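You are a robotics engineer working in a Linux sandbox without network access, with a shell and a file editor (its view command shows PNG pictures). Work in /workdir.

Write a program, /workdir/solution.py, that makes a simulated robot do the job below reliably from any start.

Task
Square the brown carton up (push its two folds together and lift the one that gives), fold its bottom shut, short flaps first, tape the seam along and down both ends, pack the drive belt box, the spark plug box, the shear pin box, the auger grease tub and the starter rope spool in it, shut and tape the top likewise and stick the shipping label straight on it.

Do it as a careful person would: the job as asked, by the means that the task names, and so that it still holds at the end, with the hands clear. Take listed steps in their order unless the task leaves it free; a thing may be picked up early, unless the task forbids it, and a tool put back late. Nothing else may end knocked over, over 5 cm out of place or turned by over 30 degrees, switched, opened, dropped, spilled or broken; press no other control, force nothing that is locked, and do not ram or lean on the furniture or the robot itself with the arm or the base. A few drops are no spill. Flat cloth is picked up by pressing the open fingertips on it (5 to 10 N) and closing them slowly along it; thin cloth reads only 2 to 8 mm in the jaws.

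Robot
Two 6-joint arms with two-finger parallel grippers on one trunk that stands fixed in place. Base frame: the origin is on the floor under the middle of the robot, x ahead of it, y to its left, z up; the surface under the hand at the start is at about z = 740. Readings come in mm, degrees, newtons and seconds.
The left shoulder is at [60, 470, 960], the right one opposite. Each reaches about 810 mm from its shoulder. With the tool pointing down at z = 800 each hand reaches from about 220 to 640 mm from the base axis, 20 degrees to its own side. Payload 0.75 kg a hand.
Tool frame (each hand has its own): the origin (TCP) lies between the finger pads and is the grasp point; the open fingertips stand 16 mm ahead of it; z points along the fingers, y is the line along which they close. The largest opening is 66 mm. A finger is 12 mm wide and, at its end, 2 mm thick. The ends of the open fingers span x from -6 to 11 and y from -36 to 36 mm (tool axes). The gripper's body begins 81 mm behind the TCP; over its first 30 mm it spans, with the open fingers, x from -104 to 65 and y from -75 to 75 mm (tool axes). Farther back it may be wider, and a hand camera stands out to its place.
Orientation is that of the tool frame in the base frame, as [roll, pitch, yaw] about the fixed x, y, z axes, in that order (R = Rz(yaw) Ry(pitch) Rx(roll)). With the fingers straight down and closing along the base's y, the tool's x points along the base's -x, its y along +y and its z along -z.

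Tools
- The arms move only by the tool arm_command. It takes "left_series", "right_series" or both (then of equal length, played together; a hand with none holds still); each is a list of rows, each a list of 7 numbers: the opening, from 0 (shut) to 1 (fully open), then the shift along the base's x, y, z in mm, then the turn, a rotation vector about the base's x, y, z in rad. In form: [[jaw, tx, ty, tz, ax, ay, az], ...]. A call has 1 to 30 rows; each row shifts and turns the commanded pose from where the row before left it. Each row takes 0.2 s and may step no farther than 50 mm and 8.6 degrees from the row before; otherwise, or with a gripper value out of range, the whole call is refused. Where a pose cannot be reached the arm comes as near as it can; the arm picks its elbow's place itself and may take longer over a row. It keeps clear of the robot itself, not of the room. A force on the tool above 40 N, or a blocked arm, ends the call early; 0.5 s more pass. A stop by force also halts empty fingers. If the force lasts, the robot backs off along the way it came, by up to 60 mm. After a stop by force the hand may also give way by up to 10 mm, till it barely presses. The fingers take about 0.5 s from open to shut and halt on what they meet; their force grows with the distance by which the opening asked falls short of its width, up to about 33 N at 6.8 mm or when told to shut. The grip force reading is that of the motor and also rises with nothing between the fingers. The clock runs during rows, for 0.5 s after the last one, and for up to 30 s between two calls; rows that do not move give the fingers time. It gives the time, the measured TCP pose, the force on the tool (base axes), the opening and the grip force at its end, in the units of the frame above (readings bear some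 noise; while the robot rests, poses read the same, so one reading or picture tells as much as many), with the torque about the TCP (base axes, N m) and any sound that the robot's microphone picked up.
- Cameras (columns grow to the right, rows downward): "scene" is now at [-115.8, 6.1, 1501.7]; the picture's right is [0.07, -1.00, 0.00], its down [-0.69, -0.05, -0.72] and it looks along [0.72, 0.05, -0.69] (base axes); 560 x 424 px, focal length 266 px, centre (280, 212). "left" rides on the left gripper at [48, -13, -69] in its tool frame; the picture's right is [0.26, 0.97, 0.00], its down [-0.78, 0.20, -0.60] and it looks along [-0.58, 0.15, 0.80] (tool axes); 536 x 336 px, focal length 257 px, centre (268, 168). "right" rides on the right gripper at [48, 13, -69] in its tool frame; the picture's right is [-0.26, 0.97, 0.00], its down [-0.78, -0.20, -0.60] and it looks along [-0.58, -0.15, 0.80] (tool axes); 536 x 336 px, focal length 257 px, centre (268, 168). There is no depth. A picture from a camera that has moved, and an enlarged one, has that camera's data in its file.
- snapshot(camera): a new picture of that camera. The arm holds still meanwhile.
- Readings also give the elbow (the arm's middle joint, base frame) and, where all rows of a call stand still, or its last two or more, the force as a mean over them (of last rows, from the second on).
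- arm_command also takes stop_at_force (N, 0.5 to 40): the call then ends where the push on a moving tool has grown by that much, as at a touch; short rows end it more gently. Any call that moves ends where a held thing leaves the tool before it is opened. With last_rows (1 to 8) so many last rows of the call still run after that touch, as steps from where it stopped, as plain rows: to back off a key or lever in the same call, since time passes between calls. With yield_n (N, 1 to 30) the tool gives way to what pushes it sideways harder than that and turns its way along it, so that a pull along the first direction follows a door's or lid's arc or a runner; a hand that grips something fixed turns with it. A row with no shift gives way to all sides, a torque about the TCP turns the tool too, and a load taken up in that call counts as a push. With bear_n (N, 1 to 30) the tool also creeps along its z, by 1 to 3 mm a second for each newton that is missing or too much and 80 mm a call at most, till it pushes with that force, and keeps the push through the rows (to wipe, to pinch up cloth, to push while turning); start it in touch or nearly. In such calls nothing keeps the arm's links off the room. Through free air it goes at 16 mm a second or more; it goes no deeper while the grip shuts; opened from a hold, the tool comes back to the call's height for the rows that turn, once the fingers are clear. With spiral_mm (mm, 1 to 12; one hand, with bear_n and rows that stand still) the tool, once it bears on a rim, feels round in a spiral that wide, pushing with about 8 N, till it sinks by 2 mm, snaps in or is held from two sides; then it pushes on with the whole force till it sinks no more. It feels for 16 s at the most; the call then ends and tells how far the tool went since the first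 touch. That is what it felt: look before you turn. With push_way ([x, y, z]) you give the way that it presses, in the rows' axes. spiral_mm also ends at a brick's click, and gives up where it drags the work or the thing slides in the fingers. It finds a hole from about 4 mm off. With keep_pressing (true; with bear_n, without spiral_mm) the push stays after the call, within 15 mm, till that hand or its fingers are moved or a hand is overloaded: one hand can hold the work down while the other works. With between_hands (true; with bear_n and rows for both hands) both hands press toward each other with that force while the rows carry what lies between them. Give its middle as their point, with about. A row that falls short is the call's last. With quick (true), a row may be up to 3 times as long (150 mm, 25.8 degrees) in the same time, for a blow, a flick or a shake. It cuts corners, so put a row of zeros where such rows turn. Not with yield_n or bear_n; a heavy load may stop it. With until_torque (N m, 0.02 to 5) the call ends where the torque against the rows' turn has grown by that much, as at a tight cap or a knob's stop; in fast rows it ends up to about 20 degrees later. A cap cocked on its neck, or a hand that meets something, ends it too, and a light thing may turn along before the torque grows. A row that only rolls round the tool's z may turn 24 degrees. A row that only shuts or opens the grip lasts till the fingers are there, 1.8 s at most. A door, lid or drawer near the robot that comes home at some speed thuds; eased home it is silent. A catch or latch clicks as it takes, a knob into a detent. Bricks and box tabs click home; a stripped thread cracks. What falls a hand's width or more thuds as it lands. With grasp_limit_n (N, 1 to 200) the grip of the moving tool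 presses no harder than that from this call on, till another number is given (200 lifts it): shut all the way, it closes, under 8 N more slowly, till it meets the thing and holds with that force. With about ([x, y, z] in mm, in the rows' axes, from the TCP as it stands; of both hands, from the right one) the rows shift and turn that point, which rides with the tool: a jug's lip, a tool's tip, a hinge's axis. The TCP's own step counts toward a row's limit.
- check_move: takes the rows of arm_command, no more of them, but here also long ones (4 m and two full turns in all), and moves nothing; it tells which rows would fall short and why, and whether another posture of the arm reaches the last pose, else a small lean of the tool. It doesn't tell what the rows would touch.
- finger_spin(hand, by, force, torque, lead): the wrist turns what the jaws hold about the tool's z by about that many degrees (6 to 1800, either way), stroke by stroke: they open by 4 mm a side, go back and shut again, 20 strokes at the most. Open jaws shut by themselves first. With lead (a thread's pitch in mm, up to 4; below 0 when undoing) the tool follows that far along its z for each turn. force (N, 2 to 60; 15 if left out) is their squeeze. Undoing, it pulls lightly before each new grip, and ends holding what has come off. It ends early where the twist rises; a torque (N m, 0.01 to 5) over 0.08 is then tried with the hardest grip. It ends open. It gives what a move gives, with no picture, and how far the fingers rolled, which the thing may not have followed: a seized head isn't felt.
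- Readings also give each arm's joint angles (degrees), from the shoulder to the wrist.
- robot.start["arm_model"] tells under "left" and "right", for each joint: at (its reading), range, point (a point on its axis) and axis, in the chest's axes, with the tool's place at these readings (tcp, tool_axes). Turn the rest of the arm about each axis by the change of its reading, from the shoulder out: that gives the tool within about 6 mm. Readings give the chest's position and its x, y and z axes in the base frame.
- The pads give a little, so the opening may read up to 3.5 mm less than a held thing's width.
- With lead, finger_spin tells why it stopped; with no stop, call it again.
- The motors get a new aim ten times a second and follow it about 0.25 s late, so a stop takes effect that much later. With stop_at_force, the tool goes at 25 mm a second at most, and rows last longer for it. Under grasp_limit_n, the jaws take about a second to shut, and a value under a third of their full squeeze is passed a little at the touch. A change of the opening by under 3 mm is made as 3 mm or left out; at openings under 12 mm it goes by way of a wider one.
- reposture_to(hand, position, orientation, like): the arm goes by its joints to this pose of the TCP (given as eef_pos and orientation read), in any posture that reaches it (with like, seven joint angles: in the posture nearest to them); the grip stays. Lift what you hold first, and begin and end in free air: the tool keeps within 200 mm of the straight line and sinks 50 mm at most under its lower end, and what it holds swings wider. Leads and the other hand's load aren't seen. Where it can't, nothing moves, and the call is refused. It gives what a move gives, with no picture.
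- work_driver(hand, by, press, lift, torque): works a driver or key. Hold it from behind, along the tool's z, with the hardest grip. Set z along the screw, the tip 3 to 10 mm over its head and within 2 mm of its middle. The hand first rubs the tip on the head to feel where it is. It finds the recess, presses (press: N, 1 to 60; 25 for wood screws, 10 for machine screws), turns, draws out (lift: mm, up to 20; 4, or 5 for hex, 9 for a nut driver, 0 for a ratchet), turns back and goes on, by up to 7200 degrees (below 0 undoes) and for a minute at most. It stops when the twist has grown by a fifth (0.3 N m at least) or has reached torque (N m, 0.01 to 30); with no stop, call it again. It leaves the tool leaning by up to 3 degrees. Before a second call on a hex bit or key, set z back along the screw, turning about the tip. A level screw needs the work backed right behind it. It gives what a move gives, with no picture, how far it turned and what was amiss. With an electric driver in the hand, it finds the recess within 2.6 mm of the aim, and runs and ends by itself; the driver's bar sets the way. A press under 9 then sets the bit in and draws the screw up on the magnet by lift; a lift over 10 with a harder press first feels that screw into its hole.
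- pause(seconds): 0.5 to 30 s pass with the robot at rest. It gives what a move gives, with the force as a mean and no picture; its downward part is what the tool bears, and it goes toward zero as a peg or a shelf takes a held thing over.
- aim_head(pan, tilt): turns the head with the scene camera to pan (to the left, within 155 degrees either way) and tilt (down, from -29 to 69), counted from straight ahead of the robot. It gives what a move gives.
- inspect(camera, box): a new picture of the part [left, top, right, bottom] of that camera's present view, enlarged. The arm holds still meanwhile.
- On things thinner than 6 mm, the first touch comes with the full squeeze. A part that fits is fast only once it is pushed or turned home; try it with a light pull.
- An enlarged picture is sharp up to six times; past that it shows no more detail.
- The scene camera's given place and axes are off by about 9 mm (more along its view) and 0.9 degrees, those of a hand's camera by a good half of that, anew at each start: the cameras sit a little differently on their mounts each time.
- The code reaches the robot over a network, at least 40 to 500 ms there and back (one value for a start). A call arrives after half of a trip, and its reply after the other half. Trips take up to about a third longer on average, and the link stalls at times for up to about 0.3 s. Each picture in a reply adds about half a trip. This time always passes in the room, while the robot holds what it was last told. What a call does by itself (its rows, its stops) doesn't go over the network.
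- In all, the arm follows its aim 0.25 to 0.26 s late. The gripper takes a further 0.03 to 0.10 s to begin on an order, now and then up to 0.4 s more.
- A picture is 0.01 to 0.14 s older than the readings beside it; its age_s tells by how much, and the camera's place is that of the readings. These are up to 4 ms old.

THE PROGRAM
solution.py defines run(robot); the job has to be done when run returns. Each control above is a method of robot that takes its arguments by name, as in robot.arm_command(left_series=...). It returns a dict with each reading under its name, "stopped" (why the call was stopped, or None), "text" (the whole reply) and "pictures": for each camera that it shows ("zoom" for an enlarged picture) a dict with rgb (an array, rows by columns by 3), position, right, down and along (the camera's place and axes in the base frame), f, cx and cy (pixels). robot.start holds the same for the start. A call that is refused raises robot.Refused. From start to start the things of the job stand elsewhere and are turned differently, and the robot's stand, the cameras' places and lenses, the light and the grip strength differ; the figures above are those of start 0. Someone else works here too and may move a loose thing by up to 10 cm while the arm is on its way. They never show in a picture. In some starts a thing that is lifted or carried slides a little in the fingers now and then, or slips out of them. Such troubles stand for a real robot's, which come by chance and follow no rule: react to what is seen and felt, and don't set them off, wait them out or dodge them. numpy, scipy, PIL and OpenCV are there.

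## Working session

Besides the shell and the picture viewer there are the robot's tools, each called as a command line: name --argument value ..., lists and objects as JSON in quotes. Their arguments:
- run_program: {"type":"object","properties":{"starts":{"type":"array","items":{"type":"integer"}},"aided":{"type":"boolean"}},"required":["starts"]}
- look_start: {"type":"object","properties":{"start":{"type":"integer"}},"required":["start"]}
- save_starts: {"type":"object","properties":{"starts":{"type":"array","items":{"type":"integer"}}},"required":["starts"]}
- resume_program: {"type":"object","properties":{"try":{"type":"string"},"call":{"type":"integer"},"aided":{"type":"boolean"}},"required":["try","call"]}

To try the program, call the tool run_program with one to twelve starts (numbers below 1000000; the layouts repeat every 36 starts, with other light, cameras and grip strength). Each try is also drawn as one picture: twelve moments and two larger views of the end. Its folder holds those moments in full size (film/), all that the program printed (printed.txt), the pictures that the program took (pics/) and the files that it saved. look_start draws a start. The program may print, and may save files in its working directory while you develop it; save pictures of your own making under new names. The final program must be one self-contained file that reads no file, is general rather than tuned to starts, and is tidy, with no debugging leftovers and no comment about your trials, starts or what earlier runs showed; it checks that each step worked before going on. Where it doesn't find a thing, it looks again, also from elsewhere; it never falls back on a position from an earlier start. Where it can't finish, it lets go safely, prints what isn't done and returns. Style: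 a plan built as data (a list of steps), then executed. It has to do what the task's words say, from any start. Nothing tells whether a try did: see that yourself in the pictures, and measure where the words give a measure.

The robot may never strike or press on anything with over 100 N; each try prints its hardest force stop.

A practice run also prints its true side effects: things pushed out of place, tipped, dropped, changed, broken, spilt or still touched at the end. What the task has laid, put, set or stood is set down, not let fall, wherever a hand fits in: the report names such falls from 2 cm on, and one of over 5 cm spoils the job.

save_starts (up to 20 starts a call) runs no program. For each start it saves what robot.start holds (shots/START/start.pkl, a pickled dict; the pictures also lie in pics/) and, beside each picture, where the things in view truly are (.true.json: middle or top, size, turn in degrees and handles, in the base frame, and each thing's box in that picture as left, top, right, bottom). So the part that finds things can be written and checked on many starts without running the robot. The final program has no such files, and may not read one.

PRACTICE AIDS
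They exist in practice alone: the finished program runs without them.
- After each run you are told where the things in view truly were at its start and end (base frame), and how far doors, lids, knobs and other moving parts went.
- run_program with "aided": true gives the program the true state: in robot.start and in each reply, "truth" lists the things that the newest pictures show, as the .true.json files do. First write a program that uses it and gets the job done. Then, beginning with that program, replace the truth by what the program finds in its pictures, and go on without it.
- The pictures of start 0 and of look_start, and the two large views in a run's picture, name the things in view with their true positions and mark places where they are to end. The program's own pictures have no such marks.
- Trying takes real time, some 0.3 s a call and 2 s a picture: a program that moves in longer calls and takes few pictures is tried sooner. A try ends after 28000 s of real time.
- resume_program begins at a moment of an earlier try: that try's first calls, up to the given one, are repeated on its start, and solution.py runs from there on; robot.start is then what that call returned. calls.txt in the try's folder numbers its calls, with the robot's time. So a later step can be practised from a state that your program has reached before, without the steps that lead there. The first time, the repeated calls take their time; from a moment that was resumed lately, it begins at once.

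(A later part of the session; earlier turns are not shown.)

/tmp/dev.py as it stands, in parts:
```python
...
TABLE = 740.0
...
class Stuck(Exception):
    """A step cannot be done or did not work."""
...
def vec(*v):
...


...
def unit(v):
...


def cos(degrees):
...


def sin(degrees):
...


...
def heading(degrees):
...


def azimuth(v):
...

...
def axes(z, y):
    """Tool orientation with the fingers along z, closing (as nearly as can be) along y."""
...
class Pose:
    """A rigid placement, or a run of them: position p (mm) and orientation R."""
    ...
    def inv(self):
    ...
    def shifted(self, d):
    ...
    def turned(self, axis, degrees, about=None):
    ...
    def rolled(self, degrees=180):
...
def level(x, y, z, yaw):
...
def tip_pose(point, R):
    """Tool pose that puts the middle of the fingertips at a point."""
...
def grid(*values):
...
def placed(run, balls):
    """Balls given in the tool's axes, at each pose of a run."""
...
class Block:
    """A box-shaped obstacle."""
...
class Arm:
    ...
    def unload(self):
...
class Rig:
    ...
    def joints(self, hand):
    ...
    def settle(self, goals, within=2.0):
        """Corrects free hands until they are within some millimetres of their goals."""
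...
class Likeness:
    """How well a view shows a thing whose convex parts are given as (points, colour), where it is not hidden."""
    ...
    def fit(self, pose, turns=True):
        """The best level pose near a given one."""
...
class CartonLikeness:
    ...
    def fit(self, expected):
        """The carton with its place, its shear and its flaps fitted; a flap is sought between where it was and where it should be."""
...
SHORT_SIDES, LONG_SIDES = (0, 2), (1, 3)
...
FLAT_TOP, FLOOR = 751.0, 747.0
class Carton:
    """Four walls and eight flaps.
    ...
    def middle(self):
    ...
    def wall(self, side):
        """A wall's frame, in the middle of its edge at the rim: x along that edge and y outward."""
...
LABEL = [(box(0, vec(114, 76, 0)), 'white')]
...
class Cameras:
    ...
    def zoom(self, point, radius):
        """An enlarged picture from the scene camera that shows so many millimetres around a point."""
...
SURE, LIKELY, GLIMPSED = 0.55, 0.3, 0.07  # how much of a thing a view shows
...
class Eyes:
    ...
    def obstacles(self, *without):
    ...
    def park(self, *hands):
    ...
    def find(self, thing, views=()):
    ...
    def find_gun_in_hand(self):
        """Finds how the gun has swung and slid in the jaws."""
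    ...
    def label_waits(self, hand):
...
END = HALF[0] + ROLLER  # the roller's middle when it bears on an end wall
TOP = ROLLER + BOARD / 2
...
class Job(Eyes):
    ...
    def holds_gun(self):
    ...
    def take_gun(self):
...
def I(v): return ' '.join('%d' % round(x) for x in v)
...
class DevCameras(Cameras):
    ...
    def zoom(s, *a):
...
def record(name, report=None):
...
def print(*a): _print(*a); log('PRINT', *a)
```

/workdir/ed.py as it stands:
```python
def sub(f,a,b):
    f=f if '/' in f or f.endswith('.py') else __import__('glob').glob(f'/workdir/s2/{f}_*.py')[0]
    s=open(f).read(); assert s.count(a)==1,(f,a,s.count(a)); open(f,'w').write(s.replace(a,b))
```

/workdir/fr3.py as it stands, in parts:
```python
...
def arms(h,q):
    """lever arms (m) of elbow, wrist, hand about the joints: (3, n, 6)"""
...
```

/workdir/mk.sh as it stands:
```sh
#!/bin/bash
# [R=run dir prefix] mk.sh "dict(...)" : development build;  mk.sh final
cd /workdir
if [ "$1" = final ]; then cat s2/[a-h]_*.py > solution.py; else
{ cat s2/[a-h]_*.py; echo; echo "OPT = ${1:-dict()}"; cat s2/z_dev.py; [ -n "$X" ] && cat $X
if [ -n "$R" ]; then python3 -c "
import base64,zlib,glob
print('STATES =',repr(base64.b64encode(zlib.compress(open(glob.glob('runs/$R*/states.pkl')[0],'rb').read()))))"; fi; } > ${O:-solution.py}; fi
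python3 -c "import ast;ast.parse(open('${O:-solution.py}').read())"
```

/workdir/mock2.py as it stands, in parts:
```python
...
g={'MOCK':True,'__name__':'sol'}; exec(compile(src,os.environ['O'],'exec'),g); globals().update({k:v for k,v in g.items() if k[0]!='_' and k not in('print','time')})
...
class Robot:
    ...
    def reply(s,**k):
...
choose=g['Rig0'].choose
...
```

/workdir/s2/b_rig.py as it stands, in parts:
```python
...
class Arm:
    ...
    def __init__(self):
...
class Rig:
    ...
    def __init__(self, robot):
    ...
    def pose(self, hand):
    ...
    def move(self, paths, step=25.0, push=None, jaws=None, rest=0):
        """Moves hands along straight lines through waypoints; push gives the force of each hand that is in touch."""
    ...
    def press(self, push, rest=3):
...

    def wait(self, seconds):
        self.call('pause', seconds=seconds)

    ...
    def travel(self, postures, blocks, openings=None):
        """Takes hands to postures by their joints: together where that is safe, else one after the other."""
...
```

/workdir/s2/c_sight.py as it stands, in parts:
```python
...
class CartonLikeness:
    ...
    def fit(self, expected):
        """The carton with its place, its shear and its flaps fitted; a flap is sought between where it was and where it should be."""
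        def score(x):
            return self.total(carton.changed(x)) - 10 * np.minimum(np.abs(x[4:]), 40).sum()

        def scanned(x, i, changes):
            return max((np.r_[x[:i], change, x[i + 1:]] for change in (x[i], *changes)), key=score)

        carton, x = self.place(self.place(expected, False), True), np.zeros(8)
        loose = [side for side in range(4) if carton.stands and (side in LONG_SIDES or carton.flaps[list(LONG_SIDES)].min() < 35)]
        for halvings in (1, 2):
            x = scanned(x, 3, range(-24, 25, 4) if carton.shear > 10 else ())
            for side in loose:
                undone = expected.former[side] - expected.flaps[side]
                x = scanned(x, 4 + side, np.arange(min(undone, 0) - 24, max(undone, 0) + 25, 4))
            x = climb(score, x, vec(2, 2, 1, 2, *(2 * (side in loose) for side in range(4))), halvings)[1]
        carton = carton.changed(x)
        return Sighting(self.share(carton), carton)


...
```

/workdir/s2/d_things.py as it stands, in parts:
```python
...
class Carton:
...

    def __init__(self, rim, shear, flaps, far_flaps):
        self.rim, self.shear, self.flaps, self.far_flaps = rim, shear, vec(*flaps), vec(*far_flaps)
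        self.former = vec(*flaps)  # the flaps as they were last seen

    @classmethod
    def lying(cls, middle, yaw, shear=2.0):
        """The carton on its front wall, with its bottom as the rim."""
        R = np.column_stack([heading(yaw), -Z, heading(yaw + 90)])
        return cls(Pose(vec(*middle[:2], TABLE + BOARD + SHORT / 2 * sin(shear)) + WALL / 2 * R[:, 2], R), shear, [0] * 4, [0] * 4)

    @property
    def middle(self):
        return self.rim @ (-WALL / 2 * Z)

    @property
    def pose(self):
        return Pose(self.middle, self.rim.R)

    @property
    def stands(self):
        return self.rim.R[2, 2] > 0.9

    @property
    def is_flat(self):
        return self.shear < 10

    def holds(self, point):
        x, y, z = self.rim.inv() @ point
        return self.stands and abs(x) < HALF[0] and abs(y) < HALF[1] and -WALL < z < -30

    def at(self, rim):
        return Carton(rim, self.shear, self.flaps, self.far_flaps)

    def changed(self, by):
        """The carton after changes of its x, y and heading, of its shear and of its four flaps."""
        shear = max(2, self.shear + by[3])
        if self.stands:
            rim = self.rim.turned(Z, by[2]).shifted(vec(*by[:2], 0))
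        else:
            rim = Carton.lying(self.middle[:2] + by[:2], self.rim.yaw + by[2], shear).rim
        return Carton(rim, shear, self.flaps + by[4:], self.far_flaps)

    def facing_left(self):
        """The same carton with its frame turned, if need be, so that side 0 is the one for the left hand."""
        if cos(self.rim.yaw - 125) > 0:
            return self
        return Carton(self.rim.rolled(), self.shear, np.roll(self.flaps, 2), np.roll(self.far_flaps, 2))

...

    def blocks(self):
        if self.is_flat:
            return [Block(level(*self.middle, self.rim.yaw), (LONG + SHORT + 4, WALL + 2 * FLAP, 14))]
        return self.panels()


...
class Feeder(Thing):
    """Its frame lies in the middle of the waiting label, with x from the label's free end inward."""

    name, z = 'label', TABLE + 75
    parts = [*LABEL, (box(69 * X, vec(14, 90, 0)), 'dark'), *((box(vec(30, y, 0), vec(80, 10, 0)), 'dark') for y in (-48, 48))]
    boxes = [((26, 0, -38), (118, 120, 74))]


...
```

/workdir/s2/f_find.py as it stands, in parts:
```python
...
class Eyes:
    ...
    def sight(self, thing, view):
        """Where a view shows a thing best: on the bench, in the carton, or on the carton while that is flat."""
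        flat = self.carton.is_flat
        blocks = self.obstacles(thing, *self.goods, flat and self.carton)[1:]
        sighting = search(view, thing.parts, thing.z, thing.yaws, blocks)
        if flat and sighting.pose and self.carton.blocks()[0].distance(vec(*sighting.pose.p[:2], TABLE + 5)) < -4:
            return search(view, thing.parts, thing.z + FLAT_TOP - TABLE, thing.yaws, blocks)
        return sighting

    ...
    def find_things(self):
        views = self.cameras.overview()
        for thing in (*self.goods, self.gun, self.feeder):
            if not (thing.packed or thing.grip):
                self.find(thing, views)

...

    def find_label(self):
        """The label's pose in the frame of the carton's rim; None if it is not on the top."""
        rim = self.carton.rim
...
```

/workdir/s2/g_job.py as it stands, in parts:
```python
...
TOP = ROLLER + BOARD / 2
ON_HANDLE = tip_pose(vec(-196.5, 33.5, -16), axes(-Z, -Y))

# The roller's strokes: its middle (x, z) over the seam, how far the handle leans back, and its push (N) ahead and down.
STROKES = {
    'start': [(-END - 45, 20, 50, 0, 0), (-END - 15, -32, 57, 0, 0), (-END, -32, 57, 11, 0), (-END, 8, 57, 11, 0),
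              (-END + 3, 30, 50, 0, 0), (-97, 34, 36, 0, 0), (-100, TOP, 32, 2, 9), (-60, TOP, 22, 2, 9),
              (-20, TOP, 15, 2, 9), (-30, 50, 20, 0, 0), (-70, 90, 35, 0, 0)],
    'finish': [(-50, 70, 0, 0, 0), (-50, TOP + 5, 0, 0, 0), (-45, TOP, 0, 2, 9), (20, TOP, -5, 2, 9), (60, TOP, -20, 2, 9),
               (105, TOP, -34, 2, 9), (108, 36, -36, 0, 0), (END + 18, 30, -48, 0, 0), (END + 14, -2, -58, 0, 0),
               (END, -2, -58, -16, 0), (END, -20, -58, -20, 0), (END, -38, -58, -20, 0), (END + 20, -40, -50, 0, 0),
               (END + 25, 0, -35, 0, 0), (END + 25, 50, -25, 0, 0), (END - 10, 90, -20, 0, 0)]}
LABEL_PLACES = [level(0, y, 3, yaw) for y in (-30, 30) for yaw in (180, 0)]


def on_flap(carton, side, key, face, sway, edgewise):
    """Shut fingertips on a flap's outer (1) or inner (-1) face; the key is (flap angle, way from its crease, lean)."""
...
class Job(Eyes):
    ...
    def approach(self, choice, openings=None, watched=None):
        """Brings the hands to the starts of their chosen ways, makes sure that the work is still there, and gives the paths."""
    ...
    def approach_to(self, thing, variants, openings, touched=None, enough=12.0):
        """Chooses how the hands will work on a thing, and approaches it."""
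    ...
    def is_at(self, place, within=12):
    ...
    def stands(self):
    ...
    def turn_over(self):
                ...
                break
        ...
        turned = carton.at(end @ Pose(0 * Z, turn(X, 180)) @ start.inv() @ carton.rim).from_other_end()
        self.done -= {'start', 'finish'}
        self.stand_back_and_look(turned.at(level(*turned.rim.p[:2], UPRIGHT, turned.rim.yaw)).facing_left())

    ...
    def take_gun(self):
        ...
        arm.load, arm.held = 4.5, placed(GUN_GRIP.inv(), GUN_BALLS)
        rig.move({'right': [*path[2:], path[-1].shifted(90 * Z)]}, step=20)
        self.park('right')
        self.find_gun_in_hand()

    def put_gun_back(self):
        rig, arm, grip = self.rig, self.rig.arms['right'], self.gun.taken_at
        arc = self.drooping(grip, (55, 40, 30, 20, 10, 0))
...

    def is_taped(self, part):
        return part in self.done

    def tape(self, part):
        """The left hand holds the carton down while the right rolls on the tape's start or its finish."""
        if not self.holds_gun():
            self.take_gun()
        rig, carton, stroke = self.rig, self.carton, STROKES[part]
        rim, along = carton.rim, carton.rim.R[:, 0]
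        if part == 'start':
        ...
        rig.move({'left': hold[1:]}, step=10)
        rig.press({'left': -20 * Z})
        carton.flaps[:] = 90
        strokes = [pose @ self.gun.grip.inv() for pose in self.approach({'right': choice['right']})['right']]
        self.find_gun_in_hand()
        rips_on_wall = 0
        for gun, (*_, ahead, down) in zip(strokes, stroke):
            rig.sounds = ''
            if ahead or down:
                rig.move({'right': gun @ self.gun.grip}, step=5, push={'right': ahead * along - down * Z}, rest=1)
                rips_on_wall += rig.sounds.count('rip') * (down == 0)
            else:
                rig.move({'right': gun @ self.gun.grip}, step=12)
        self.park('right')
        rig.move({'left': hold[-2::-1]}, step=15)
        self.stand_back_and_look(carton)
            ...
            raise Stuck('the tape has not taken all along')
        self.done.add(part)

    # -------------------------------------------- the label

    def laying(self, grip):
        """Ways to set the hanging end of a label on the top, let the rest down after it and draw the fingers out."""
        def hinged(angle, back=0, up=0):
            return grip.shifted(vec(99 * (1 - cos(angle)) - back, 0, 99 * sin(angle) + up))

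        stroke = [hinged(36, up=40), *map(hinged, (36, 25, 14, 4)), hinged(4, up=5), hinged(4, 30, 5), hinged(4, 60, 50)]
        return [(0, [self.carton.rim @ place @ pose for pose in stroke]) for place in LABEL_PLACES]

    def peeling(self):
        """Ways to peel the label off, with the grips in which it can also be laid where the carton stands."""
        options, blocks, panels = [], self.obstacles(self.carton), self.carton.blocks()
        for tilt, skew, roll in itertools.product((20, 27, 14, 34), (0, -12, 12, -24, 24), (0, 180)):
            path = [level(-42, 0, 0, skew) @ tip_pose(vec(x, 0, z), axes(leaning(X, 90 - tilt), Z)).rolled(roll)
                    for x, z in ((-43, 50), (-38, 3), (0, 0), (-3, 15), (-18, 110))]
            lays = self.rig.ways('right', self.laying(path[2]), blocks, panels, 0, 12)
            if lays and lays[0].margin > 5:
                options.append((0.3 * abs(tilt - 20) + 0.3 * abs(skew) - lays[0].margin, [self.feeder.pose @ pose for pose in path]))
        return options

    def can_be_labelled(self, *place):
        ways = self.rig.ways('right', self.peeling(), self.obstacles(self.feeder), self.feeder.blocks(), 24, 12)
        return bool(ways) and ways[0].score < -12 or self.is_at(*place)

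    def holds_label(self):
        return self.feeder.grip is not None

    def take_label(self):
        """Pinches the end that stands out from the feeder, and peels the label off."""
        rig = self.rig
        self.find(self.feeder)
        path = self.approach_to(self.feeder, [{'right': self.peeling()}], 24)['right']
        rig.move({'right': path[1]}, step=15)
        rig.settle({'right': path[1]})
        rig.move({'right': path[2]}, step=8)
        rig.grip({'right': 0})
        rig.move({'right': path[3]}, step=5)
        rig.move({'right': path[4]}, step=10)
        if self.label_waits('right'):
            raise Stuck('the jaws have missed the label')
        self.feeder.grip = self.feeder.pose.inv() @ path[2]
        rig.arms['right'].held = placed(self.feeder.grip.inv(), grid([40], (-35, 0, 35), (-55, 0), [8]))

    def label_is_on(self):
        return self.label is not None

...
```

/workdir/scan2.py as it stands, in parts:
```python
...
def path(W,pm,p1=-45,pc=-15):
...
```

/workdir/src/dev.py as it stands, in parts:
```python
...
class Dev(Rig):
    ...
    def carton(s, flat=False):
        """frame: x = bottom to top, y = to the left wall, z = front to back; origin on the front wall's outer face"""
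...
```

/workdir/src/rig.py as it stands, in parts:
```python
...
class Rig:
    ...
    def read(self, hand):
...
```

```bash
cd /workdir && cat > /tmp/e1.py <<'E'
from ed import sub
# gun and feeder first; held gun hides things
sub('f', "for thing in (*self.goods, self.gun, self.feeder):\n            if not (thing.packed", "for thing in (self.gun, self.feeder, *self.goods):\n            if not (thing.packed")
sub('f', """        blocks = self.obstacles(thing, *self.goods, flat and self.carton)[1:]
""", """        blocks = self.obstacles(thing, *self.goods, flat and self.carton)[1:]
        if self.gun.grip:
            blocks += self.gun.blocks_at(self.rig.pose('right') @ self.gun.grip.inv())
""")
sub('d', """    def blocks(self):
        return [Block(self.pose @ Pose(middle), size) for middle, size in self.boxes] if self.pose else []
""", """    def blocks_at(self, pose):
        return [Block(pose @ Pose(middle), size) for middle, size in self.boxes]

    def blocks(self):
        return self.blocks_at(self.pose) if self.pose else []
""")
sub('d', """    name, z = 'label', TABLE + 75
""", """    name, z = 'label', TABLE + 75
    yaws = range(-75, 76, 15)
""")
# taped state belongs to the carton
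sub('d', """    def __init__(self, rim, shear, flaps, far_flaps):
        self.rim, self.shear, self.flaps, self.far_flaps = rim, shear, vec(*flaps), vec(*far_flaps)
        self.former = vec(*flaps)  # the flaps as they were last seen
""", """    def __init__(self, rim, shear, flaps, far_flaps, taped=()):
        self.rim, self.shear, self.flaps, self.far_flaps = rim, shear, vec(*flaps), vec(*far_flaps)
        self.former = vec(*flaps)  # the flaps as they were last seen
        self.taped = list(taped)  # the parts of the tape that lie on this rim
""")
sub('d', "return Carton(rim, self.shear, self.flaps, self.far_flaps)", "return Carton(rim, self.shear, self.flaps, self.far_flaps, self.taped)")
sub('d', "return Carton(rim, shear, self.flaps + by[4:], self.far_flaps)", "return Carton(rim, shear, self.flaps + by[4:], self.far_flaps, self.taped)")
sub('d', "np.roll(self.flaps, 2), np.roll(self.far_flaps, 2))", "np.roll(self.flaps, 2), np.roll(self.far_flaps, 2), self.taped)")
sub('d', """    def holds(self, point):
        x, y, z = self.rim.inv()""", """    @property
    def loose_sides(self):
        \"\"\"The sides whose flaps are in sight and free to swing.\"\"\"
        if self.taped or not self.stands:
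            return ()
        return range(4) if self.flaps[list(LONG_SIDES)].min() < 35 else LONG_SIDES

    def holds(self, point):
        x, y, z = self.rim.inv()""")
sub('c', """        loose = [side for side in range(4) if carton.stands and (side in LONG_SIDES or carton.flaps[list(LONG_SIDES)].min() < 35)]
""", """        loose = carton.loose_sides
""")
sub('g', "        self.done -= {'start', 'finish'}\n", "")
sub('g', "        return part in self.done\n", "        return part in self.carton.taped\n")
sub('g', "        self.done.add(part)\n", "        self.carton.taped.append(part)\n        self.carton.flaps[:] = 90\n")
# hold-down
sub('b', """    def wait(self, seconds):""", """    def bear_down(self, hand, force):
        \"\"\"Presses a hand on what it touches until it reads about so many newtons.\"\"\"
        push = 0
        for _ in range(2):
            push += 0.7 * (force - self.reply[hand + '_contact_force'][2])
            self.press({hand: -push * Z})

    def wait(self, seconds):""")
sub('g', "        rig.press({'left': -20 * Z})\n", "        rig.bear_down('left', 28)\n")
# gun swings to its stop
sub('g', """        rig.move({'right': [*path[2:], path[-1].shifted(90 * Z)]}, step=20)
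        self.park('right')
        self.find_gun_in_hand()
""", """        rig.move({'right': [*path[2:], path[-1].shifted(90 * Z)]}, step=20)
        rig.travel({'right': GUN_LEVEL}, self.obstacles())
        rig.wait(1)
        self.park('right')
        self.find_gun_in_hand()
""")
sub('g', """ON_HANDLE = tip_pose(vec(-196.5, 33.5, -16), axes(-Z, -Y))
""", """ON_HANDLE = tip_pose(vec(-196.5, 33.5, -16), axes(-Z, -Y))
GUN_LEVEL = vec(5, -20, 110, 0, 50, 0)  # a posture in which the gun's weight swings its handle firmly against the palm
""")
sub('g', """        if not self.holds_gun():
            self.take_gun()
        rig, carton, stroke""", """        if not self.holds_gun():
            self.take_gun()
        self.find_gun_in_hand()
        rig, carton, stroke""")
sub('g', """        rips_on_wall = 0
        for gun, (*_, ahead, down) in zip(strokes, stroke):
            rig.sounds = ''
            if ahead or down:
                rig.move({'right': gun @ self.gun.grip}, step=5, push={'right': ahead * along - down * Z}, rest=1)
                rips_on_wall += rig.sounds.count('rip') * (down == 0)
            else:
                rig.move({'right': gun @ self.gun.grip}, step=12)
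        self.park('right')
""", """        rips_on_wall = self.roll(strokes, [ahead * along - down * Z for *_, ahead, down in stroke])
        self.park('right')
""")
sub('g', """    def is_taped(self, part):""", """    def roll(self, poses, pushes):
        \"\"\"Takes the gun through some poses, steering its roller back where a push bends it off; counts the rips heard on a wall.\"\"\"
        rig, grip, drift, rips = self.rig, self.gun.grip, 0 * Z, 0
        for gun, push in zip(poses, pushes):
            if not push.any():
                rig.move({'right': gun @ grip}, step=12)
                drift = 0 * Z
                continue
            rig.sounds = ''
            rig.move({'right': gun.shifted(-drift) @ grip}, step=5, push={'right': push}, rest=1)
            normal = Z if push[2] else unit(push)
            miss = (rig.pose('right') @ grip.inv()).p - gun.p
            drift = drift + 0.6 * (miss - normal * (miss @ normal))
            rips += rig.sounds.count('rip') * (not push[2])
        return rips

    def is_taped(self, part):""")
sub('g', """(-END, -32, 57, 11, 0), (-END, 8, 57, 11, 0),
              (-END + 3, 30, 50, 0, 0), (-97, 34, 36, 0, 0), (-100, TOP, 32, 2, 9), (-60, TOP, 22, 2, 9),
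              (-20, TOP, 15, 2, 9), (-30, 50, 20, 0, 0), (-70, 90, 35, 0, 0)],""", """(-END, -32, 57, 11, 0), (-END, -20, 57, 11, 0),
              (-END, -3, 57, 11, 0), (-END + 3, 30, 50, 0, 0), (-97, 34, 36, 0, 0), (-100, TOP, 32, 2, 9), (-50, TOP, 22, 2, 9),
              (-4, TOP, 15, 2, 9), (-30, 50, 20, 0, 0), (-70, 90, 35, 0, 0)],""")
sub('g', "(END, -20, -58, -20, 0), (END, -38, -58, -20, 0)", "(END, -30, -58, -20, 0), (END, -51, -58, -20, 0)")
E
python3 /tmp/e1.py 2>&1 | tail -3; PYTHONPATH=$PYTHONPATH:/workdir python3 -c "print(1)"; cp /tmp/e1.py ./_e.py; grep -c bear_down s2/b_rig.py
```

```text
1
1
```

```bash
cd /workdir && rm _e.py && cat > /tmp/e2.py <<'E'
from ed import sub
s=open('/workdir/s2/g_job.py').read()
a=s.index("    def laying(self, grip):"); b=s.index("    def label_is_on(self):")
s=s[:a]+'''    def laying(self, grip):
        """Ways to set the hanging end of a label on the top, let the rest down after it and draw the fingers out."""
        def hinged(tool, angle, back=0, up=0):
            return tool.shifted(vec(99 * (1 - cos(angle)) - back, 0, 99 * sin(angle) + up))

        keys = [(36, 0, 40), (36,), (25,), (14,), (4,), (4, 0, 5), (4, 30, 5), (4, 60, 50)]
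        return [(0.3 * abs(tilt - 20), [self.carton.rim @ place @ hinged(grip.turned(Y, tilt, PINCH), *key) for key in keys])
                for place in LABEL_PLACES for tilt in LABEL_TILTS]

    def peeling(self):
        """Ways to peel the label off, by (skew, roll) of the fingers in its plane, that let it be laid where the carton stands."""
        options, blocks, panels = [], self.obstacles(self.carton), self.carton.blocks()
        for skew, roll in itertools.product((0, -12, 12, -24, 24), (0, 180)):
            grip = tip_pose(PINCH, axes(heading(skew), Z)).rolled(roll)
            lays = self.rig.ways('right', self.laying(grip), blocks, panels, 0, 12)
            for tilt in LABEL_TILTS if lays and lays[0].margin > 5 else ():
                path = [grip.turned(Y, tilt, PINCH).shifted(vec(x, 0, z)) for x, z in ((-43, 50), (-38, 3), (0, 0), (-3, 15), (-18, 110))]
                options.append((0.3 * abs(tilt - 20) + 0.3 * abs(skew) + lays[0].score, [self.feeder.pose @ pose for pose in path]))
        return options

    def can_be_labelled(self, *place):
        ways = self.rig.ways('right', self.peeling(), self.obstacles(self.feeder), self.feeder.blocks(), 24, 12)
        return bool(ways) and ways[0].score < -10 or self.is_at(*place)

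    def holds_label(self):
        return self.feeder.grip is not None

    def take_label(self):
        """Pinches the end that stands out from the feeder, and peels the label off."""
        rig = self.rig
        self.find(self.feeder)
        path = self.approach_to(self.feeder, [{'right': self.peeling()}], 24)['right']
        rig.move({'right': path[1]}, step=15)
        rig.settle({'right': path[1]})
        rig.move({'right': path[2]}, step=8)
        rig.grip({'right': 0})
        rig.move({'right': path[3]}, step=5)
        rig.move({'right': path[4]}, step=10)
        if self.label_waits('right'):
            raise Stuck('the jaws have missed the label')
        grip = self.feeder.pose.inv() @ path[2]
        self.feeder.grip = grip.turned(Y, -np.degrees(np.arctan2(grip.R[0, 1] / grip.R[2, 1], 1)), PINCH)
        rig.arms['right'].held = placed(self.feeder.grip.inv(), grid([40], (-35, 0, 35), (-50, 0), [8]))

    def show_label(self):
        """Lets the label hang straight down before the scene camera, to see how it sits in the jaws."""
        grip, options = self.feeder.grip, []
        for x, y in grid((300, 340, 380), (-240, -280, -200)):
            facing = heading(azimuth(self.cameras.scene.place.p - vec(x, y, 0)))
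            hanging = Pose([x, y, TABLE + 150], np.column_stack([-Z, np.cross(Z, facing), facing]))
            options.append((0.02 * abs(x - 300) + 0.02 * abs(y + 240), [hanging @ grip]))
        self.approach(self.rig.choose([{'right': options}], self.obstacles(), [], {'right': 0}))
        self.find_label_in_hand()

'''+s[b:]
s=s.replace("""LABEL_PLACES = [level(0, y, 3, yaw) for y in (-30, 30) for yaw in (180, 0)]
""","""LABEL_PLACES = [level(0, y, 3, yaw) for y in (-30, 30) for yaw in (180, 0)]
PINCH = -42 * X  # where the fingertips hold the label
LABEL_TILTS = (20, 27, 14, 34)  # by which they bend its end up
""")
open('/workdir/s2/g_job.py','w').write(s)
sub('f', '''    def find_label(self):''', '''    def find_label_in_hand(self):
        tool = self.rig.pose('right')
        hanging = tool @ self.feeder.grip.inv()
        label = Likeness(self.cameras.zoom(hanging.p, 90), LABEL).fit(hanging)
        if label.share > SURE:
            self.feeder.grip = label.pose.inv() @ tool
        return label

    def find_label(self):''')
E
python3 /tmp/e2.py; cat > x_label.py <<'E'
def experiment(job):
    rig=job.rig; k=int(abs(job.feeder.pose.p[0])*7)%4
    def T():
        t=rig.now.get('shipping label'); P=rig.pose('right')
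        return t and (I(P.inv()@vec(*t['centre'])),t['yaw'],t.get('tilt'),'z az %.1f x az %.1f'%(azimuth(P.R[:,2]),azimuth(P.R[:,0])))
    job.carton.rim0=job.carton.rim
    def peeling():
        options=[]
        for skew,roll in itertools.product((-12,12,-24,24,0),(0,180)):
            grip=tip_pose(PINCH,axes(heading(skew),Z)).rolled(roll)
            for tilt in LABEL_TILTS:
                path=[grip.turned(Y,tilt,PINCH).shifted(vec(x,0,z)) for x,z in ((-43,50),(-38,3),(0,0),(-3,15),(-18,110))]
                options.append((0.5*abs(tilt-LABEL_TILTS[k])+0.5*abs(abs(skew)-(24,12,24,12)[k]),[job.feeder.pose@p for p in path]))
        return options
    job.peeling=peeling
    rig.tag='take the label'; job.take_label(); g=job.feeder.grip
    print('k',k,'grip',g.p,'skew %.1f'%azimuth(g.R[:,2]),'closing',g.R[:,1],T())
    rig.tag='lay the label on the carton'
    job.show_label(); g=job.feeder.grip
    print('seen',g.p,'skew %.1f'%azimuth(g.R[:,2]),T())
    P=rig.pose('right'); job.feeder.grip=g
    rig.move({'right':P.rolled(-60 if rig.joints('right')[5]>0 else 60)}); print(job.find_label_in_hand().share, azimuth(job.feeder.grip.R[:,2])); job.feeder.grip=g
    C=job.carton; job.carton=Carton(level(C.middle[0]-40,C.middle[1],FLAT_TOP-3,C.rim.yaw+35),90,[90]*4,[90]*4); job.carton.blocks=lambda:[]
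    try:
        path=job.approach(rig.choose([{'right':job.laying(g)}],job.obstacles(job.carton),[],{'right':0},4))['right']
        rig.move({'right': path[1:5]}, step=6)
        rig.arms['right'].unload()
        rig.move({'right': path[5]}, jaws={'right': 12}, rest=4)
        rig.move({'right': path[6]}, step=5)
        rig.move({'right': path[7]}, step=10)
        job.park(); L=job.find_label(); print('laid',L and I([*L.p,L.yaw]),'rim',job.carton.rim.yaw,rig.now.get('shipping label'))
    except Stuck as e: print(e)
E
python3 - <<'E'
from ed import sub
sub('z',"    record('tape_lies'","    record('find_label_in_hand', lambda s, result, *a: f'{getattr(result, \"share\", 0):.2f} {s.feeder.grip and s.feeder.grip.p} skew {s.feeder.grip and azimuth(s.feeder.grip.R[:, 2])}')\n    record('tape_lies'")
E
cat scan_label.py | head -40; sed -n 1,60p mock2.py
```

```text
from mock2 import *
r=Robot(22); job=Job(r); os.chdir('/tmp'); g['log']=lambda *a:0
job.rig.call('pause',seconds=1); job.find_everything(); job.leaflet.pose=level(600,0,TABLE,0)
for x in job.goods: x.packed=True
def lay(grip,carton):
    def hinged(angle, back=0, up=0): return grip.shifted(vec(99 * (1 - cos(angle)) - back, 0, 99 * sin(angle) + up))
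    stroke = [hinged(36, up=40), *map(hinged, (36, 25, 14, 4)), hinged(4, up=5), hinged(4, 30, 5), hinged(4, 60, 50)]
    W=job.rig.ways('right',[(0,[carton.rim@place@p for p in stroke]) for place in LABEL_PLACES],job.obstacles(job.carton),carton.blocks(),0,20)
    return max([w.margin for w in W],default=0)
for yaw in (155,145,135,120,105):
  print('yaw',yaw)
  for x in (350,395):
    for y in (-62,-20,20):
      C=Carton(level(x,y,UPRIGHT,yaw),90,[90]*4,[90]*4); o=''
      for tilt in (14,20,27,34):
        for roll in (0,180):
          o+=' | '+' '.join('%2d'%lay((level(-42,0,0,skew)@tip_pose(0*Z,axes(leaning(X,90-tilt),Z))).rolled(roll),C) for skew in (-24,0,24))
      print(x,'%4d'%y,o)
"""kinematic dry run: python3 mock2.py starts..."""
import sys,pickle,os,time,subprocess
import numpy as np
from lay import layout
os.environ['O']='/tmp/mock_%d.py'%os.getpid(); subprocess.run(['./mk.sh',os.environ.get('OPT','dict()')]); src=open(os.environ['O']).read()
g={'MOCK':True,'__name__':'sol'}; exec(compile(src,os.environ['O'],'exec'),g); globals().update({k:v for k,v in g.items() if k[0]!='_' and k not in('print','time')})
g['COMPLIANCE'][:]=0; g['FRICTION'][:]=0; g['SAG'][:]=0; g['FRICTION_GROWTH'][:]=0
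g['PLAN'][:]=[p._replace(tries=p.tries if p.tries>5 else 2 if p.tries==5 else 1) for p in g['PLAN']]
import warnings; warnings.simplefilter('ignore')
def cal(s):
    for q in SURVEY_POSTURES: s.rig.travel(dict(zip(HANDS,np.array(q,float))),UNSEEN)
    s.rig.travel(dict.fromkeys(HANDS,HOME),UNSEEN); s.whole()
g['Cameras0'].calibrate=cal
def m_everything(s):
    T=s.rig.T
    for t in (s.gun,s.feeder,*s.goods): t.pose=true_pose(s,t)
    C=true_carton(T); s.carton=Carton.lying(C.middle,C.rim.yaw); t=T['leaflet']; s.leaflet.pose=level(*t['centre'][:2],TABLE,t['yaw']+90)@Pose(-90*X)
    if os.environ.get('LOOK'): list(s.looks(s.gun,[]))
def m_find(s,t,views=()):
    t.packed=s.carton.holds(t.pose.p)
    if os.environ.get('LOOK') and t is s.goods[4] and s.carton.stands: list(s.looks(t,[]))
for n,f in dict(find_everything=m_everything,find=m_find,find_things=lambda s:0,check_place=lambda s,*a:Pose(0*Z),find_carton=lambda s:0,find_gun_in_hand=lambda s:0,tape_lies=lambda s,p:True,
    label_waits=lambda s,h:False,find_label=lambda s:LABEL_PLACES[0],shows_in_carton=lambda s,x:True).items():
    old=getattr(Job,n); f.__name__=n; setattr(Job,n,f); PLAN[:]=[p._replace(do=f) if p.do is old else p for p in PLAN]
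g['install']=lambda:0
def full_layout(k):
    T=layout(k); rng=np.random.default_rng(k)
    if os.path.exists(f'/workdir/truth/{k}.pkl'): return {'leaflet':dict(name='leaflet',centre=[[810,25],[800,-56],[755,132],[705,-132],[795,-60],[760,-44]][k]+[873],yaw=-90),**pickle.load(open(f'/workdir/truth/{k}.pkl','rb'))}
    t=T['brown carton inside']; y=np.radians(t['yaw']); c=vec(t['top'][0]-45*np.sin(y),t['top'][1]+45*np.cos(y),0)
    C=Carton.lying(c-75*heading(t['yaw']+180),t['yaw']+180)
    T={n:t for n,t in T.items() if 'carton' not in n}
    T['brown carton left wall']=dict(name='brown carton left wall',centre=C.wall(0)@(-50.5*Z),now=2)
    for s,n in enumerate(SIDE_NAMES):
        F=C.flap(s,0); T[f'brown carton {n} bottom flap']=dict(name=f'brown carton {n} bottom flap',now=0,pivot=F.p,centre=F@(38*Z),axis=F.R[:,0])
    if 'red tape gun' not in T:
        L=vec(*T['shipping label']['centre']); y=min(-430,L[1]-150) if L[0]<620 else -440
        T['red tape gun']=dict(name='red tape gun',centre=[375,y,769],yaw=rng.uniform(-6,10),handles=[[0,0,0]])
    T.setdefault('leaflet',dict(name='leaflet',centre=[765,30,873],yaw=-90))
    for n,size,*_ in GOODS: T.setdefault(n,dict(name=n,centre=[300,540,740+size[2]/2],yaw=0,tilt=0))
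    return T
class Robot:
    class Refused(Exception): pass
    def __init__(s,k):
        s.start=pickle.load(open(f'/workdir/shots/{k}/start.pkl','rb')); s.T=list(full_layout(k).values())
        s.q={h:np.delete(s.start[h+'_joint angles'],2) for h in HANDS}; s.w={h:66 for h in HANDS}; s.t=0
        s.pics=s.start['pictures']; s.start.update(s.reply())
    def reply(s,**k):
        r=dict(clock=s.t,text='',stopped=None,truth=s.T,pictures={},heard='rip')
        f=sys._getframe(); want=0
        while f:
            n=f.f_code.co_name
            if n in('transfer','set_down'): want=f.f_locals['good'].size[1]-2
            if n=='take_gun': want=20
            if n=='stand_up': want=2
            f=f.f_back
        for h in HANDS:
            P=forward(h,s.q[h])
            r.update({h+'_eef_pos':list(P.p),h+'_orientation':list(Rotation.from_matrix(P.R).as_euler('xyz',degrees=True)),h+'_joint angles':list(np.insert(s.q[h],2,0)),h+'_contact_force':[0,0,0],h+'_width':max(want,s.w[h]),h+'_finger_force':0})
        r.update(k); return r
    def arm_command(s,**k):
```

```bash
cd /workdir && X=x_label.py ./mk.sh "dict(until='make room for the carton')"
```

```text
(no output)
```

run_program --starts '[53,45,3,30]' --aided true

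```text
start 53: the program ran to its end; ended at 70 s after 44 calls; force stops 0; side effects: none; picture: runs/085_start53/film.png
truly, at the start (base frame, mm): brown carton middle [366.0, -19.0, 742.0], turned -83.0 degrees; drive belt box middle [622.0, 79.0, 753.0], turned -84.0 degrees; brown carton inside top [322.0, -25.0, 818.0], turned -83.0 degrees; spark plug box middle [289.0, 264.0, 752.0], turned -65.0 degrees; shear pin box middle [369.0, 203.0, 754.0], turned -173.0 degrees; auger grease tub middle [590.0, 252.0, 758.0], turned 149.0 degrees; starter rope spool middle [393.0, 343.0, 755.0], turned -142.0 degrees; shipping label middle [653.0, -327.0, 815.0], turned -82.0 degrees; brown carton back wall middle [386.0, -167.0, 751.0], turned to 178.0 degrees (shut 90.0, open 0.0); brown carton left wall middle [362.0, 16.0, 748.0], turned to 2.0 degrees (shut 90.0, open 0.0); brown carton back bottom flap middle [298.0, -179.0, 751.0], turned to 0.0 degrees (shut 90.0, open 0.0); brown carton front bottom flap middle [278.0, -30.0, 742.0], turned to 0.0 degrees (shut 90.0, open 0.0); brown carton left bottom flap middle [278.0, 5.0, 748.0], turned to 0.0 degrees (shut 90.0, open 0.0); brown carton back top flap middle [474.0, -156.0, 751.0], turned to 0.0 degrees (shut 90.0, open 0.0); brown carton front top flap middle [454.0, -7.0, 742.0], turned to 0.0 degrees (shut 90.0, open 0.0); brown carton left top flap middle [446.0, 27.0, 748.0], turned to 0.0 degrees (shut 90.0, open 0.0)
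truly, at the end (base frame, mm): drive belt box middle [622.0, 79.0, 753.0], turned -84.0 degrees; brown carton inside top [322.0, -25.0, 818.0], turned -83.0 degrees; spark plug box middle [289.0, 264.0, 752.0], turned -65.0 degrees; shear pin box middle [369.0, 203.0, 754.0], turned -173.0 degrees; auger grease tub middle [590.0, 252.0, 758.0], turned 149.0 degrees; starter rope spool middle [393.0, 343.0, 755.0], turned -142.0 degrees; shipping label middle [653.0, -327.0, 815.0], turned -82.0 degrees; red tape gun middle [436.0, -359.0, 769.0], turned 6.0 degrees; brown carton right wall middle [390.0, -203.0, 744.0], turned to 2.0 degrees (shut 90.0, open 0.0); brown carton back bottom flap middle [298.0, -179.0, 751.0], turned to 0.0 degrees (shut 90.0, open 0.0); brown carton back wall middle [386.0, -167.0, 751.0], turned to 178.0 degrees (shut 90.0, open 0.0); brown carton right top flap middle [474.0, -191.0, 744.0], turned to -0.0 degrees (shut 90.0, open 0.0); brown carton back top flap middle [474.0, -156.0, 751.0], turned to 0.0 degrees (shut 90.0, open 0.0); label feeder middle [679.0, -323.0, 777.0], turned -82.0 degrees
truly, parts that move: brown carton back wall turns from 90 (shut) to 0 (open) degrees: 178 at the start, 178 to 178 on the way, 178 at the end; brown carton left wall turns from 90 (shut) to 0 (open) degrees: 2 at the start, 2 to 2 on the way, 2 at the end; brown carton back bottom flap turns from 90 (shut) to 0 (open) degrees: 0 at the start, 0 to 0 on the way, 0 at the end; brown carton front bottom flap turns from 90 (shut) to 0 (open) degrees: 0 at the start, 0 to 0 on the way, 0 at the end; brown carton left bottom flap turns from 90 (shut) to 0 (open) degrees: 0 at the start, 0 to 0 on the way, 0 at the end; brown carton back top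 flap turns from 90 (shut) to 0 (open) degrees: 0 at the start, 0 to 0 on the way, 0 at the end; brown carton front top flap turns from 90 (shut) to 0 (open) degrees: 0 at the start, 0 to 0 on the way, 0 at the end; brown carton left top flap turns from 90 (shut) to 0 (open) degrees: 0 at the start, 0 to 0 on the way, 0 at the end
CRASH in take the label  in take_label
    self.find(self.feeder)
    ~~~~~~~~~^^^^^^^^^^^^^
  File "solution.py", line 2322, in wrapper
    with open('looks.pkl', 'ab') as f: pickle.dump(rec, f)
                                       ~~~~~~~~~~~^^^^^^^^
AttributeError: Can't get local object 'experiment.<locals>.peeling'

start 45: the program ran to its end; ended at 67 s after 44 calls; force stops 0; side effects: none; picture: runs/085_start45/film.png
truly, at the start (base frame, mm): brown carton middle [362.0, 107.0, 742.0], turned -109.0 degrees; drive belt box middle [449.0, 456.0, 753.0], turned 131.0 degrees; brown carton inside top [320.0, 122.0, 818.0], turned -109.0 degrees; spark plug box middle [406.0, 284.0, 752.0], turned -138.0 degrees; shear pin box middle [547.0, 233.0, 754.0], turned 103.0 degrees; auger grease tub middle [247.0, 317.0, 758.0], turned 63.0 degrees; starter rope spool middle [513.0, 335.0, 755.0], turned 124.0 degrees; shipping label middle [584.0, -224.0, 815.0], turned -113.0 degrees; brown carton back wall middle [313.0, -35.0, 751.0], turned to 178.0 degrees (shut 90.0, open 0.0); brown carton back bottom flap middle [229.0, -5.0, 751.0], turned to 0.0 degrees (shut 90.0, open 0.0); brown carton back top flap middle [396.0, -64.0, 751.0], turned to 0.0 degrees (shut 90.0, open 0.0); brown carton front bottom flap middle [278.0, 136.0, 742.0], turned to 0.0 degrees (shut 90.0, open 0.0); brown carton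 left wall middle [374.0, 140.0, 748.0], turned to 2.0 degrees (shut 90.0, open 0.0); brown carton left bottom flap middle [293.0, 168.0, 748.0], turned to 0.0 degrees (shut 90.0, open 0.0); brown carton front top flap middle [446.0, 78.0, 742.0], turned to 0.0 degrees (shut 90.0, open 0.0); brown carton left top flap middle [454.0, 112.0, 748.0], turned to 0.0 degrees (shut 90.0, open 0.0)
truly, at the end (base frame, mm): drive belt box middle [449.0, 456.0, 753.0], turned 131.0 degrees; brown carton inside top [320.0, 122.0, 818.0], turned -109.0 degrees; spark plug box middle [406.0, 284.0, 752.0], turned -138.0 degrees; shear pin box middle [547.0, 233.0, 754.0], turned 103.0 degrees; auger grease tub middle [247.0, 317.0, 758.0], turned 63.0 degrees; starter rope spool middle [513.0, 335.0, 755.0], turned 124.0 degrees; shipping label middle [584.0, -224.0, 815.0], turned -113.0 degrees; red tape gun middle [438.0, -394.0, 769.0], turned 6.0 degrees; brown carton left bottom flap middle [293.0, 168.0, 748.0], turned to 0.0 degrees (shut 90.0, open 0.0); label feeder middle [608.0, -234.0, 777.0], turned -113.0 degrees; brown carton left wall middle [374.0, 140.0, 748.0], turned to 2.0 degrees (shut 90.0, open 0.0); brown carton front bottom flap middle [278.0, 136.0, 742.0], turned to 0.0 degrees (shut 90.0, open 0.0)
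truly, parts that move: brown carton back wall turns from 90 (shut) to 0 (open) degrees: 178 at the start, 178 to 178 on the way, 178 at the end; brown carton back bottom flap turns from 90 (shut) to 0 (open) degrees: 0 at the start, 0 to 0 on the way, 0 at the end; brown carton back top flap turns from 90 (shut) to 0 (open) degrees: 0 at the start, 0 to 0 on the way, 0 at the end; brown carton front bottom flap turns from 90 (shut) to 0 (open) degrees: 0 at the start, 0 to 0 on the way, 0 at the end; brown carton left wall turns from 90 (shut) to 0 (open) degrees: 2 at the start, 2 to 2 on the way, 2 at the end; brown carton left bottom flap turns from 90 (shut) to 0 (open) degrees: 0 at the start, 0 to 0 on the way, 0 at the end; brown carton front top flap turns from 90 (shut) to 0 (open) degrees: 0 at the start, 0 to 0 on the way, 0 at the end; brown carton left top flap turns from 90 (shut) to 0 (open) degrees: 0 at the start, 0 to 0 on the way, 0 at the end
CRASH in take the label  in take_label
    self.find(self.feeder)
    ~~~~~~~~~^^^^^^^^^^^^^
  File "solution.py", line 2322, in wrapper
    with open('looks.pkl', 'ab') as f: pickle.dump(rec, f)
                                       ~~~~~~~~~~~^^^^^^^^
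AttributeError: Can't get local object 'experiment.<locals>.peeling'

start 3: the program ran to its end; ended at 69 s after 44 calls; force stops 0; side effects: none; picture: runs/085_start3/film.png
truly, at the start (base frame, mm): drive belt box middle [306.0, 386.0, 753.0], turned 144.0 degrees; brown carton inside top [338.0, 1.0, 818.0], turned -78.0 degrees; spark plug box middle [317.0, 224.0, 752.0], turned -9.0 degrees; shear pin box middle [594.0, 245.0, 754.0], turned 140.0 degrees; auger grease tub middle [424.0, 194.0, 758.0], turned -105.0 degrees; starter rope spool middle [443.0, 292.0, 755.0], turned -46.0 degrees; shipping label middle [451.0, -316.0, 815.0], turned -80.0 degrees; brown carton front bottom flap middle [295.0, -9.0, 742.0], turned to 0.0 degrees (shut 90.0, open 0.0); brown carton left wall middle [374.0, 45.0, 748.0], turned to 2.0 degrees (shut 90.0, open 0.0); brown carton left bottom flap middle [291.0, 26.0, 748.0], turned to 0.0 degrees (shut 90.0, open 0.0); brown carton back wall middle [414.0, -136.0, 751.0], turned to 178.0 degrees (shut 90.0, open 0.0); brown carton back bottom flap middle [327.0, -155.0, 751.0], turned to 0.0 degrees (shut 90.0, open 0.0); brown carton front top flap middle [469.0, 29.0, 742.0], turned to 0.0 degrees (shut 90.0, open 0.0); brown carton left top flap middle [457.0, 63.0, 748.0], turned to 0.0 degrees (shut 90.0, open 0.0); brown carton back top flap middle [501.0, -117.0, 751.0], turned to 0.0 degrees (shut 90.0, open 0.0); label feeder middle [477.0, -311.0, 777.0], turned -80.0 degrees
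truly, at the end (base frame, mm): drive belt box middle [306.0, 386.0, 753.0], turned 144.0 degrees; brown carton inside top [338.0, 1.0, 818.0], turned -78.0 degrees; spark plug box middle [317.0, 224.0, 752.0], turned -9.0 degrees; shear pin box middle [594.0, 245.0, 754.0], turned 140.0 degrees; auger grease tub middle [424.0, 194.0, 758.0], turned -105.0 degrees; starter rope spool middle [443.0, 292.0, 755.0], turned -46.0 degrees; shipping label middle [451.0, -316.0, 815.0], turned -80.0 degrees; red tape gun middle [378.0, -494.0, 769.0], turned -6.0 degrees; label feeder middle [477.0, -311.0, 777.0], turned -80.0 degrees; brown carton right wall middle [421.0, -171.0, 744.0], turned to 2.0 degrees (shut 90.0, open 0.0); brown carton back bottom flap middle [327.0, -155.0, 751.0], turned to 0.0 degrees (shut 90.0, open 0.0); brown carton back wall middle [414.0, -136.0, 751.0], turned to 178.0 degrees (shut 90.0, open 0.0)
truly, parts that move: brown carton front bottom flap turns from 90 (shut) to 0 (open) degrees: 0 at the start, 0 to 0 on the way, 0 at the end; brown carton left wall turns from 90 (shut) to 0 (open) degrees: 2 at the start, 2 to 2 on the way, 2 at the end; brown carton left bottom flap turns from 90 (shut) to 0 (open) degrees: 0 at the start, 0 to 0 on the way, 0 at the end; brown carton back wall turns from 90 (shut) to 0 (open) degrees: 178 at the start, 178 to 178 on the way, 178 at the end; brown carton back bottom flap turns from 90 (shut) to 0 (open) degrees: 0 at the start, 0 to 0 on the way, 0 at the end; brown carton front top flap turns from 90 (shut) to 0 (open) degrees: 0 at the start, 0 to 0 on the way, 0 at the end; brown carton left top flap turns from 90 (shut) to 0 (open) degrees: 0 at the start, 0 to 0 on the way, 0 at the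 end; brown carton back top flap turns from 90 (shut) to 0 (open) degrees: 0 at the start, 0 to 0 on the way, 0 at the end
CRASH in take the label  in take_label
    self.find(self.feeder)
    ~~~~~~~~~^^^^^^^^^^^^^
  File "solution.py", line 2322, in wrapper
    with open('looks.pkl', 'ab') as f: pickle.dump(rec, f)
                                       ~~~~~~~~~~~^^^^^^^^
AttributeError: Can't get local object 'experiment.<locals>.peeling'

start 30: the program ran to its end; ended at 76 s after 44 calls; force stops 0; side effects: none; picture: runs/085_start30/film.png
truly, at the start (base frame, mm): brown carton middle [419.0, -112.0, 742.0], turned -88.0 degrees; drive belt box middle [323.0, 132.0, 753.0], turned 115.0 degrees; brown carton inside top [375.0, -114.0, 818.0], turned -88.0 degrees; spark plug box middle [312.0, 251.0, 752.0], turned 123.0 degrees; shear pin box middle [434.0, 341.0, 754.0], turned -98.0 degrees; auger grease tub middle [424.0, 122.0, 758.0], turned 52.0 degrees; starter rope spool middle [528.0, 214.0, 755.0], turned -25.0 degrees; shipping label middle [615.0, -375.0, 815.0], turned -90.0 degrees; brown carton left bottom flap middle [333.0, -80.0, 748.0], turned to 0.0 degrees (shut 90.0, open 0.0); brown carton front bottom flap middle [330.0, -116.0, 742.0], turned to 0.0 degrees (shut 90.0, open 0.0); brown carton left wall middle [418.0, -77.0, 748.0], turned to 2.0 degrees (shut 90.0, open 0.0); brown carton back bottom flap middle [336.0, -265.0, 751.0], turned to 0.0 degrees (shut 90.0, open 0.0); brown carton left top flap middle [503.0, -74.0, 748.0], turned to 0.0 degrees (shut 90.0, open 0.0); brown carton back wall middle [425.0, -262.0, 751.0], turned to 178.0 degrees (shut 90.0, open 0.0); brown carton front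 top flap middle [508.0, -109.0, 742.0], turned to 0.0 degrees (shut 90.0, open 0.0); brown carton back top flap middle [514.0, -259.0, 751.0], turned to 0.0 degrees (shut 90.0, open 0.0)
truly, at the end (base frame, mm): drive belt box middle [323.0, 132.0, 753.0], turned 115.0 degrees; brown carton inside top [375.0, -114.0, 818.0], turned -88.0 degrees; spark plug box middle [312.0, 251.0, 752.0], turned 123.0 degrees; shear pin box middle [434.0, 341.0, 754.0], turned -98.0 degrees; auger grease tub middle [424.0, 122.0, 758.0], turned 52.0 degrees; starter rope spool middle [528.0, 214.0, 755.0], turned -25.0 degrees; shipping label middle [615.0, -375.0, 815.0], turned -90.0 degrees; red tape gun middle [474.0, -516.0, 769.0], turned 10.0 degrees; brown carton back bottom flap middle [336.0, -265.0, 751.0], turned to 0.0 degrees (shut 90.0, open 0.0); brown carton back wall middle [425.0, -262.0, 751.0], turned to 178.0 degrees (shut 90.0, open 0.0); brown carton back top flap middle [514.0, -259.0, 751.0], turned to 0.0 degrees (shut 90.0, open 0.0); label feeder middle [641.0, -375.0, 777.0], turned -90.0 degrees; brown carton front bottom flap middle [330.0, -116.0, 742.0], turned to 0.0 degrees (shut 90.0, open 0.0)
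truly, parts that move: brown carton left bottom flap turns from 90 (shut) to 0 (open) degrees: 0 at the start, 0 to 0 on the way, 0 at the end; brown carton front bottom flap turns from 90 (shut) to 0 (open) degrees: 0 at the start, 0 to 0 on the way, 0 at the end; brown carton left wall turns from 90 (shut) to 0 (open) degrees: 2 at the start, 2 to 2 on the way, 2 at the end; brown carton back bottom flap turns from 90 (shut) to 0 (open) degrees: 0 at the start, 0 to 0 on the way, 0 at the end; brown carton left top flap turns from 90 (shut) to 0 (open) degrees: 0 at the start, 0 to 0 on the way, 0 at the end; brown carton back wall turns from 90 (shut) to 0 (open) degrees: 178 at the start, 178 to 178 on the way, 178 at the end; brown carton front top flap turns from 90 (shut) to 0 (open) degrees: 0 at the start, 0 to 0 on the way, 0 at the end; brown carton back top flap turns from 90 (shut) to 0 (open) degrees: 0 at the start, 0 to 0 on the way, 0 at the end
CRASH in take the label  in take_label
    self.find(self.feeder)
    ~~~~~~~~~^^^^^^^^^^^^^
  File "solution.py", line 2322, in wrapper
    with open('looks.pkl', 'ab') as f: pickle.dump(rec, f)
                                       ~~~~~~~~~~~^^^^^^^^
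AttributeError: Can't get local object 'experiment.<locals>.peeling'
```

```bash
cd /workdir && sed -i 's/    def peeling():/    def peeling(_):/; s/    job.peeling=peeling/    Job.peeling=peeling/; s/job.carton.blocks=lambda:\[\]/Carton.blocks=lambda s:[]/; /rim0/d' x_label.py && sed -i "s/find_label=lambda s:LABEL_PLACES\[0\],/find_label=lambda s:LABEL_PLACES[0],find_label_in_hand=lambda s:NOTHING,/" mock2.py && X=x_label.py OPT="dict(until='make room for the carton')" python3 mock2.py 53 45 3 30 2>&1 | tail -30; X=x_label.py ./mk.sh "dict(until='make room for the carton')"
```

```text
Traceback (most recent call last):
  File "/workdir/mock2.py", line 98, in <module>
    os.chdir('/workdir'); r=Robot(int(k)); os.makedirs(f'/tmp/mock/{k}',exist_ok=True); os.chdir(f'/tmp/mock/{k}'); open('log.txt','w').close(); t=time.time()
                            ~~~~~^^^^^^^^
  File "/workdir/mock2.py", line 44, in __init__
    s.start=pickle.load(open(f'/workdir/shots/{k}/start.pkl','rb')); s.T=list(full_layout(k).values())
                        ~~~~^^^^^^^^^^^^^^^^^^^^^^^^^^^^^^^^^^^^^^
FileNotFoundError: [Errno 2] No such file or directory: '/workdir/shots/53/start.pkl'
```

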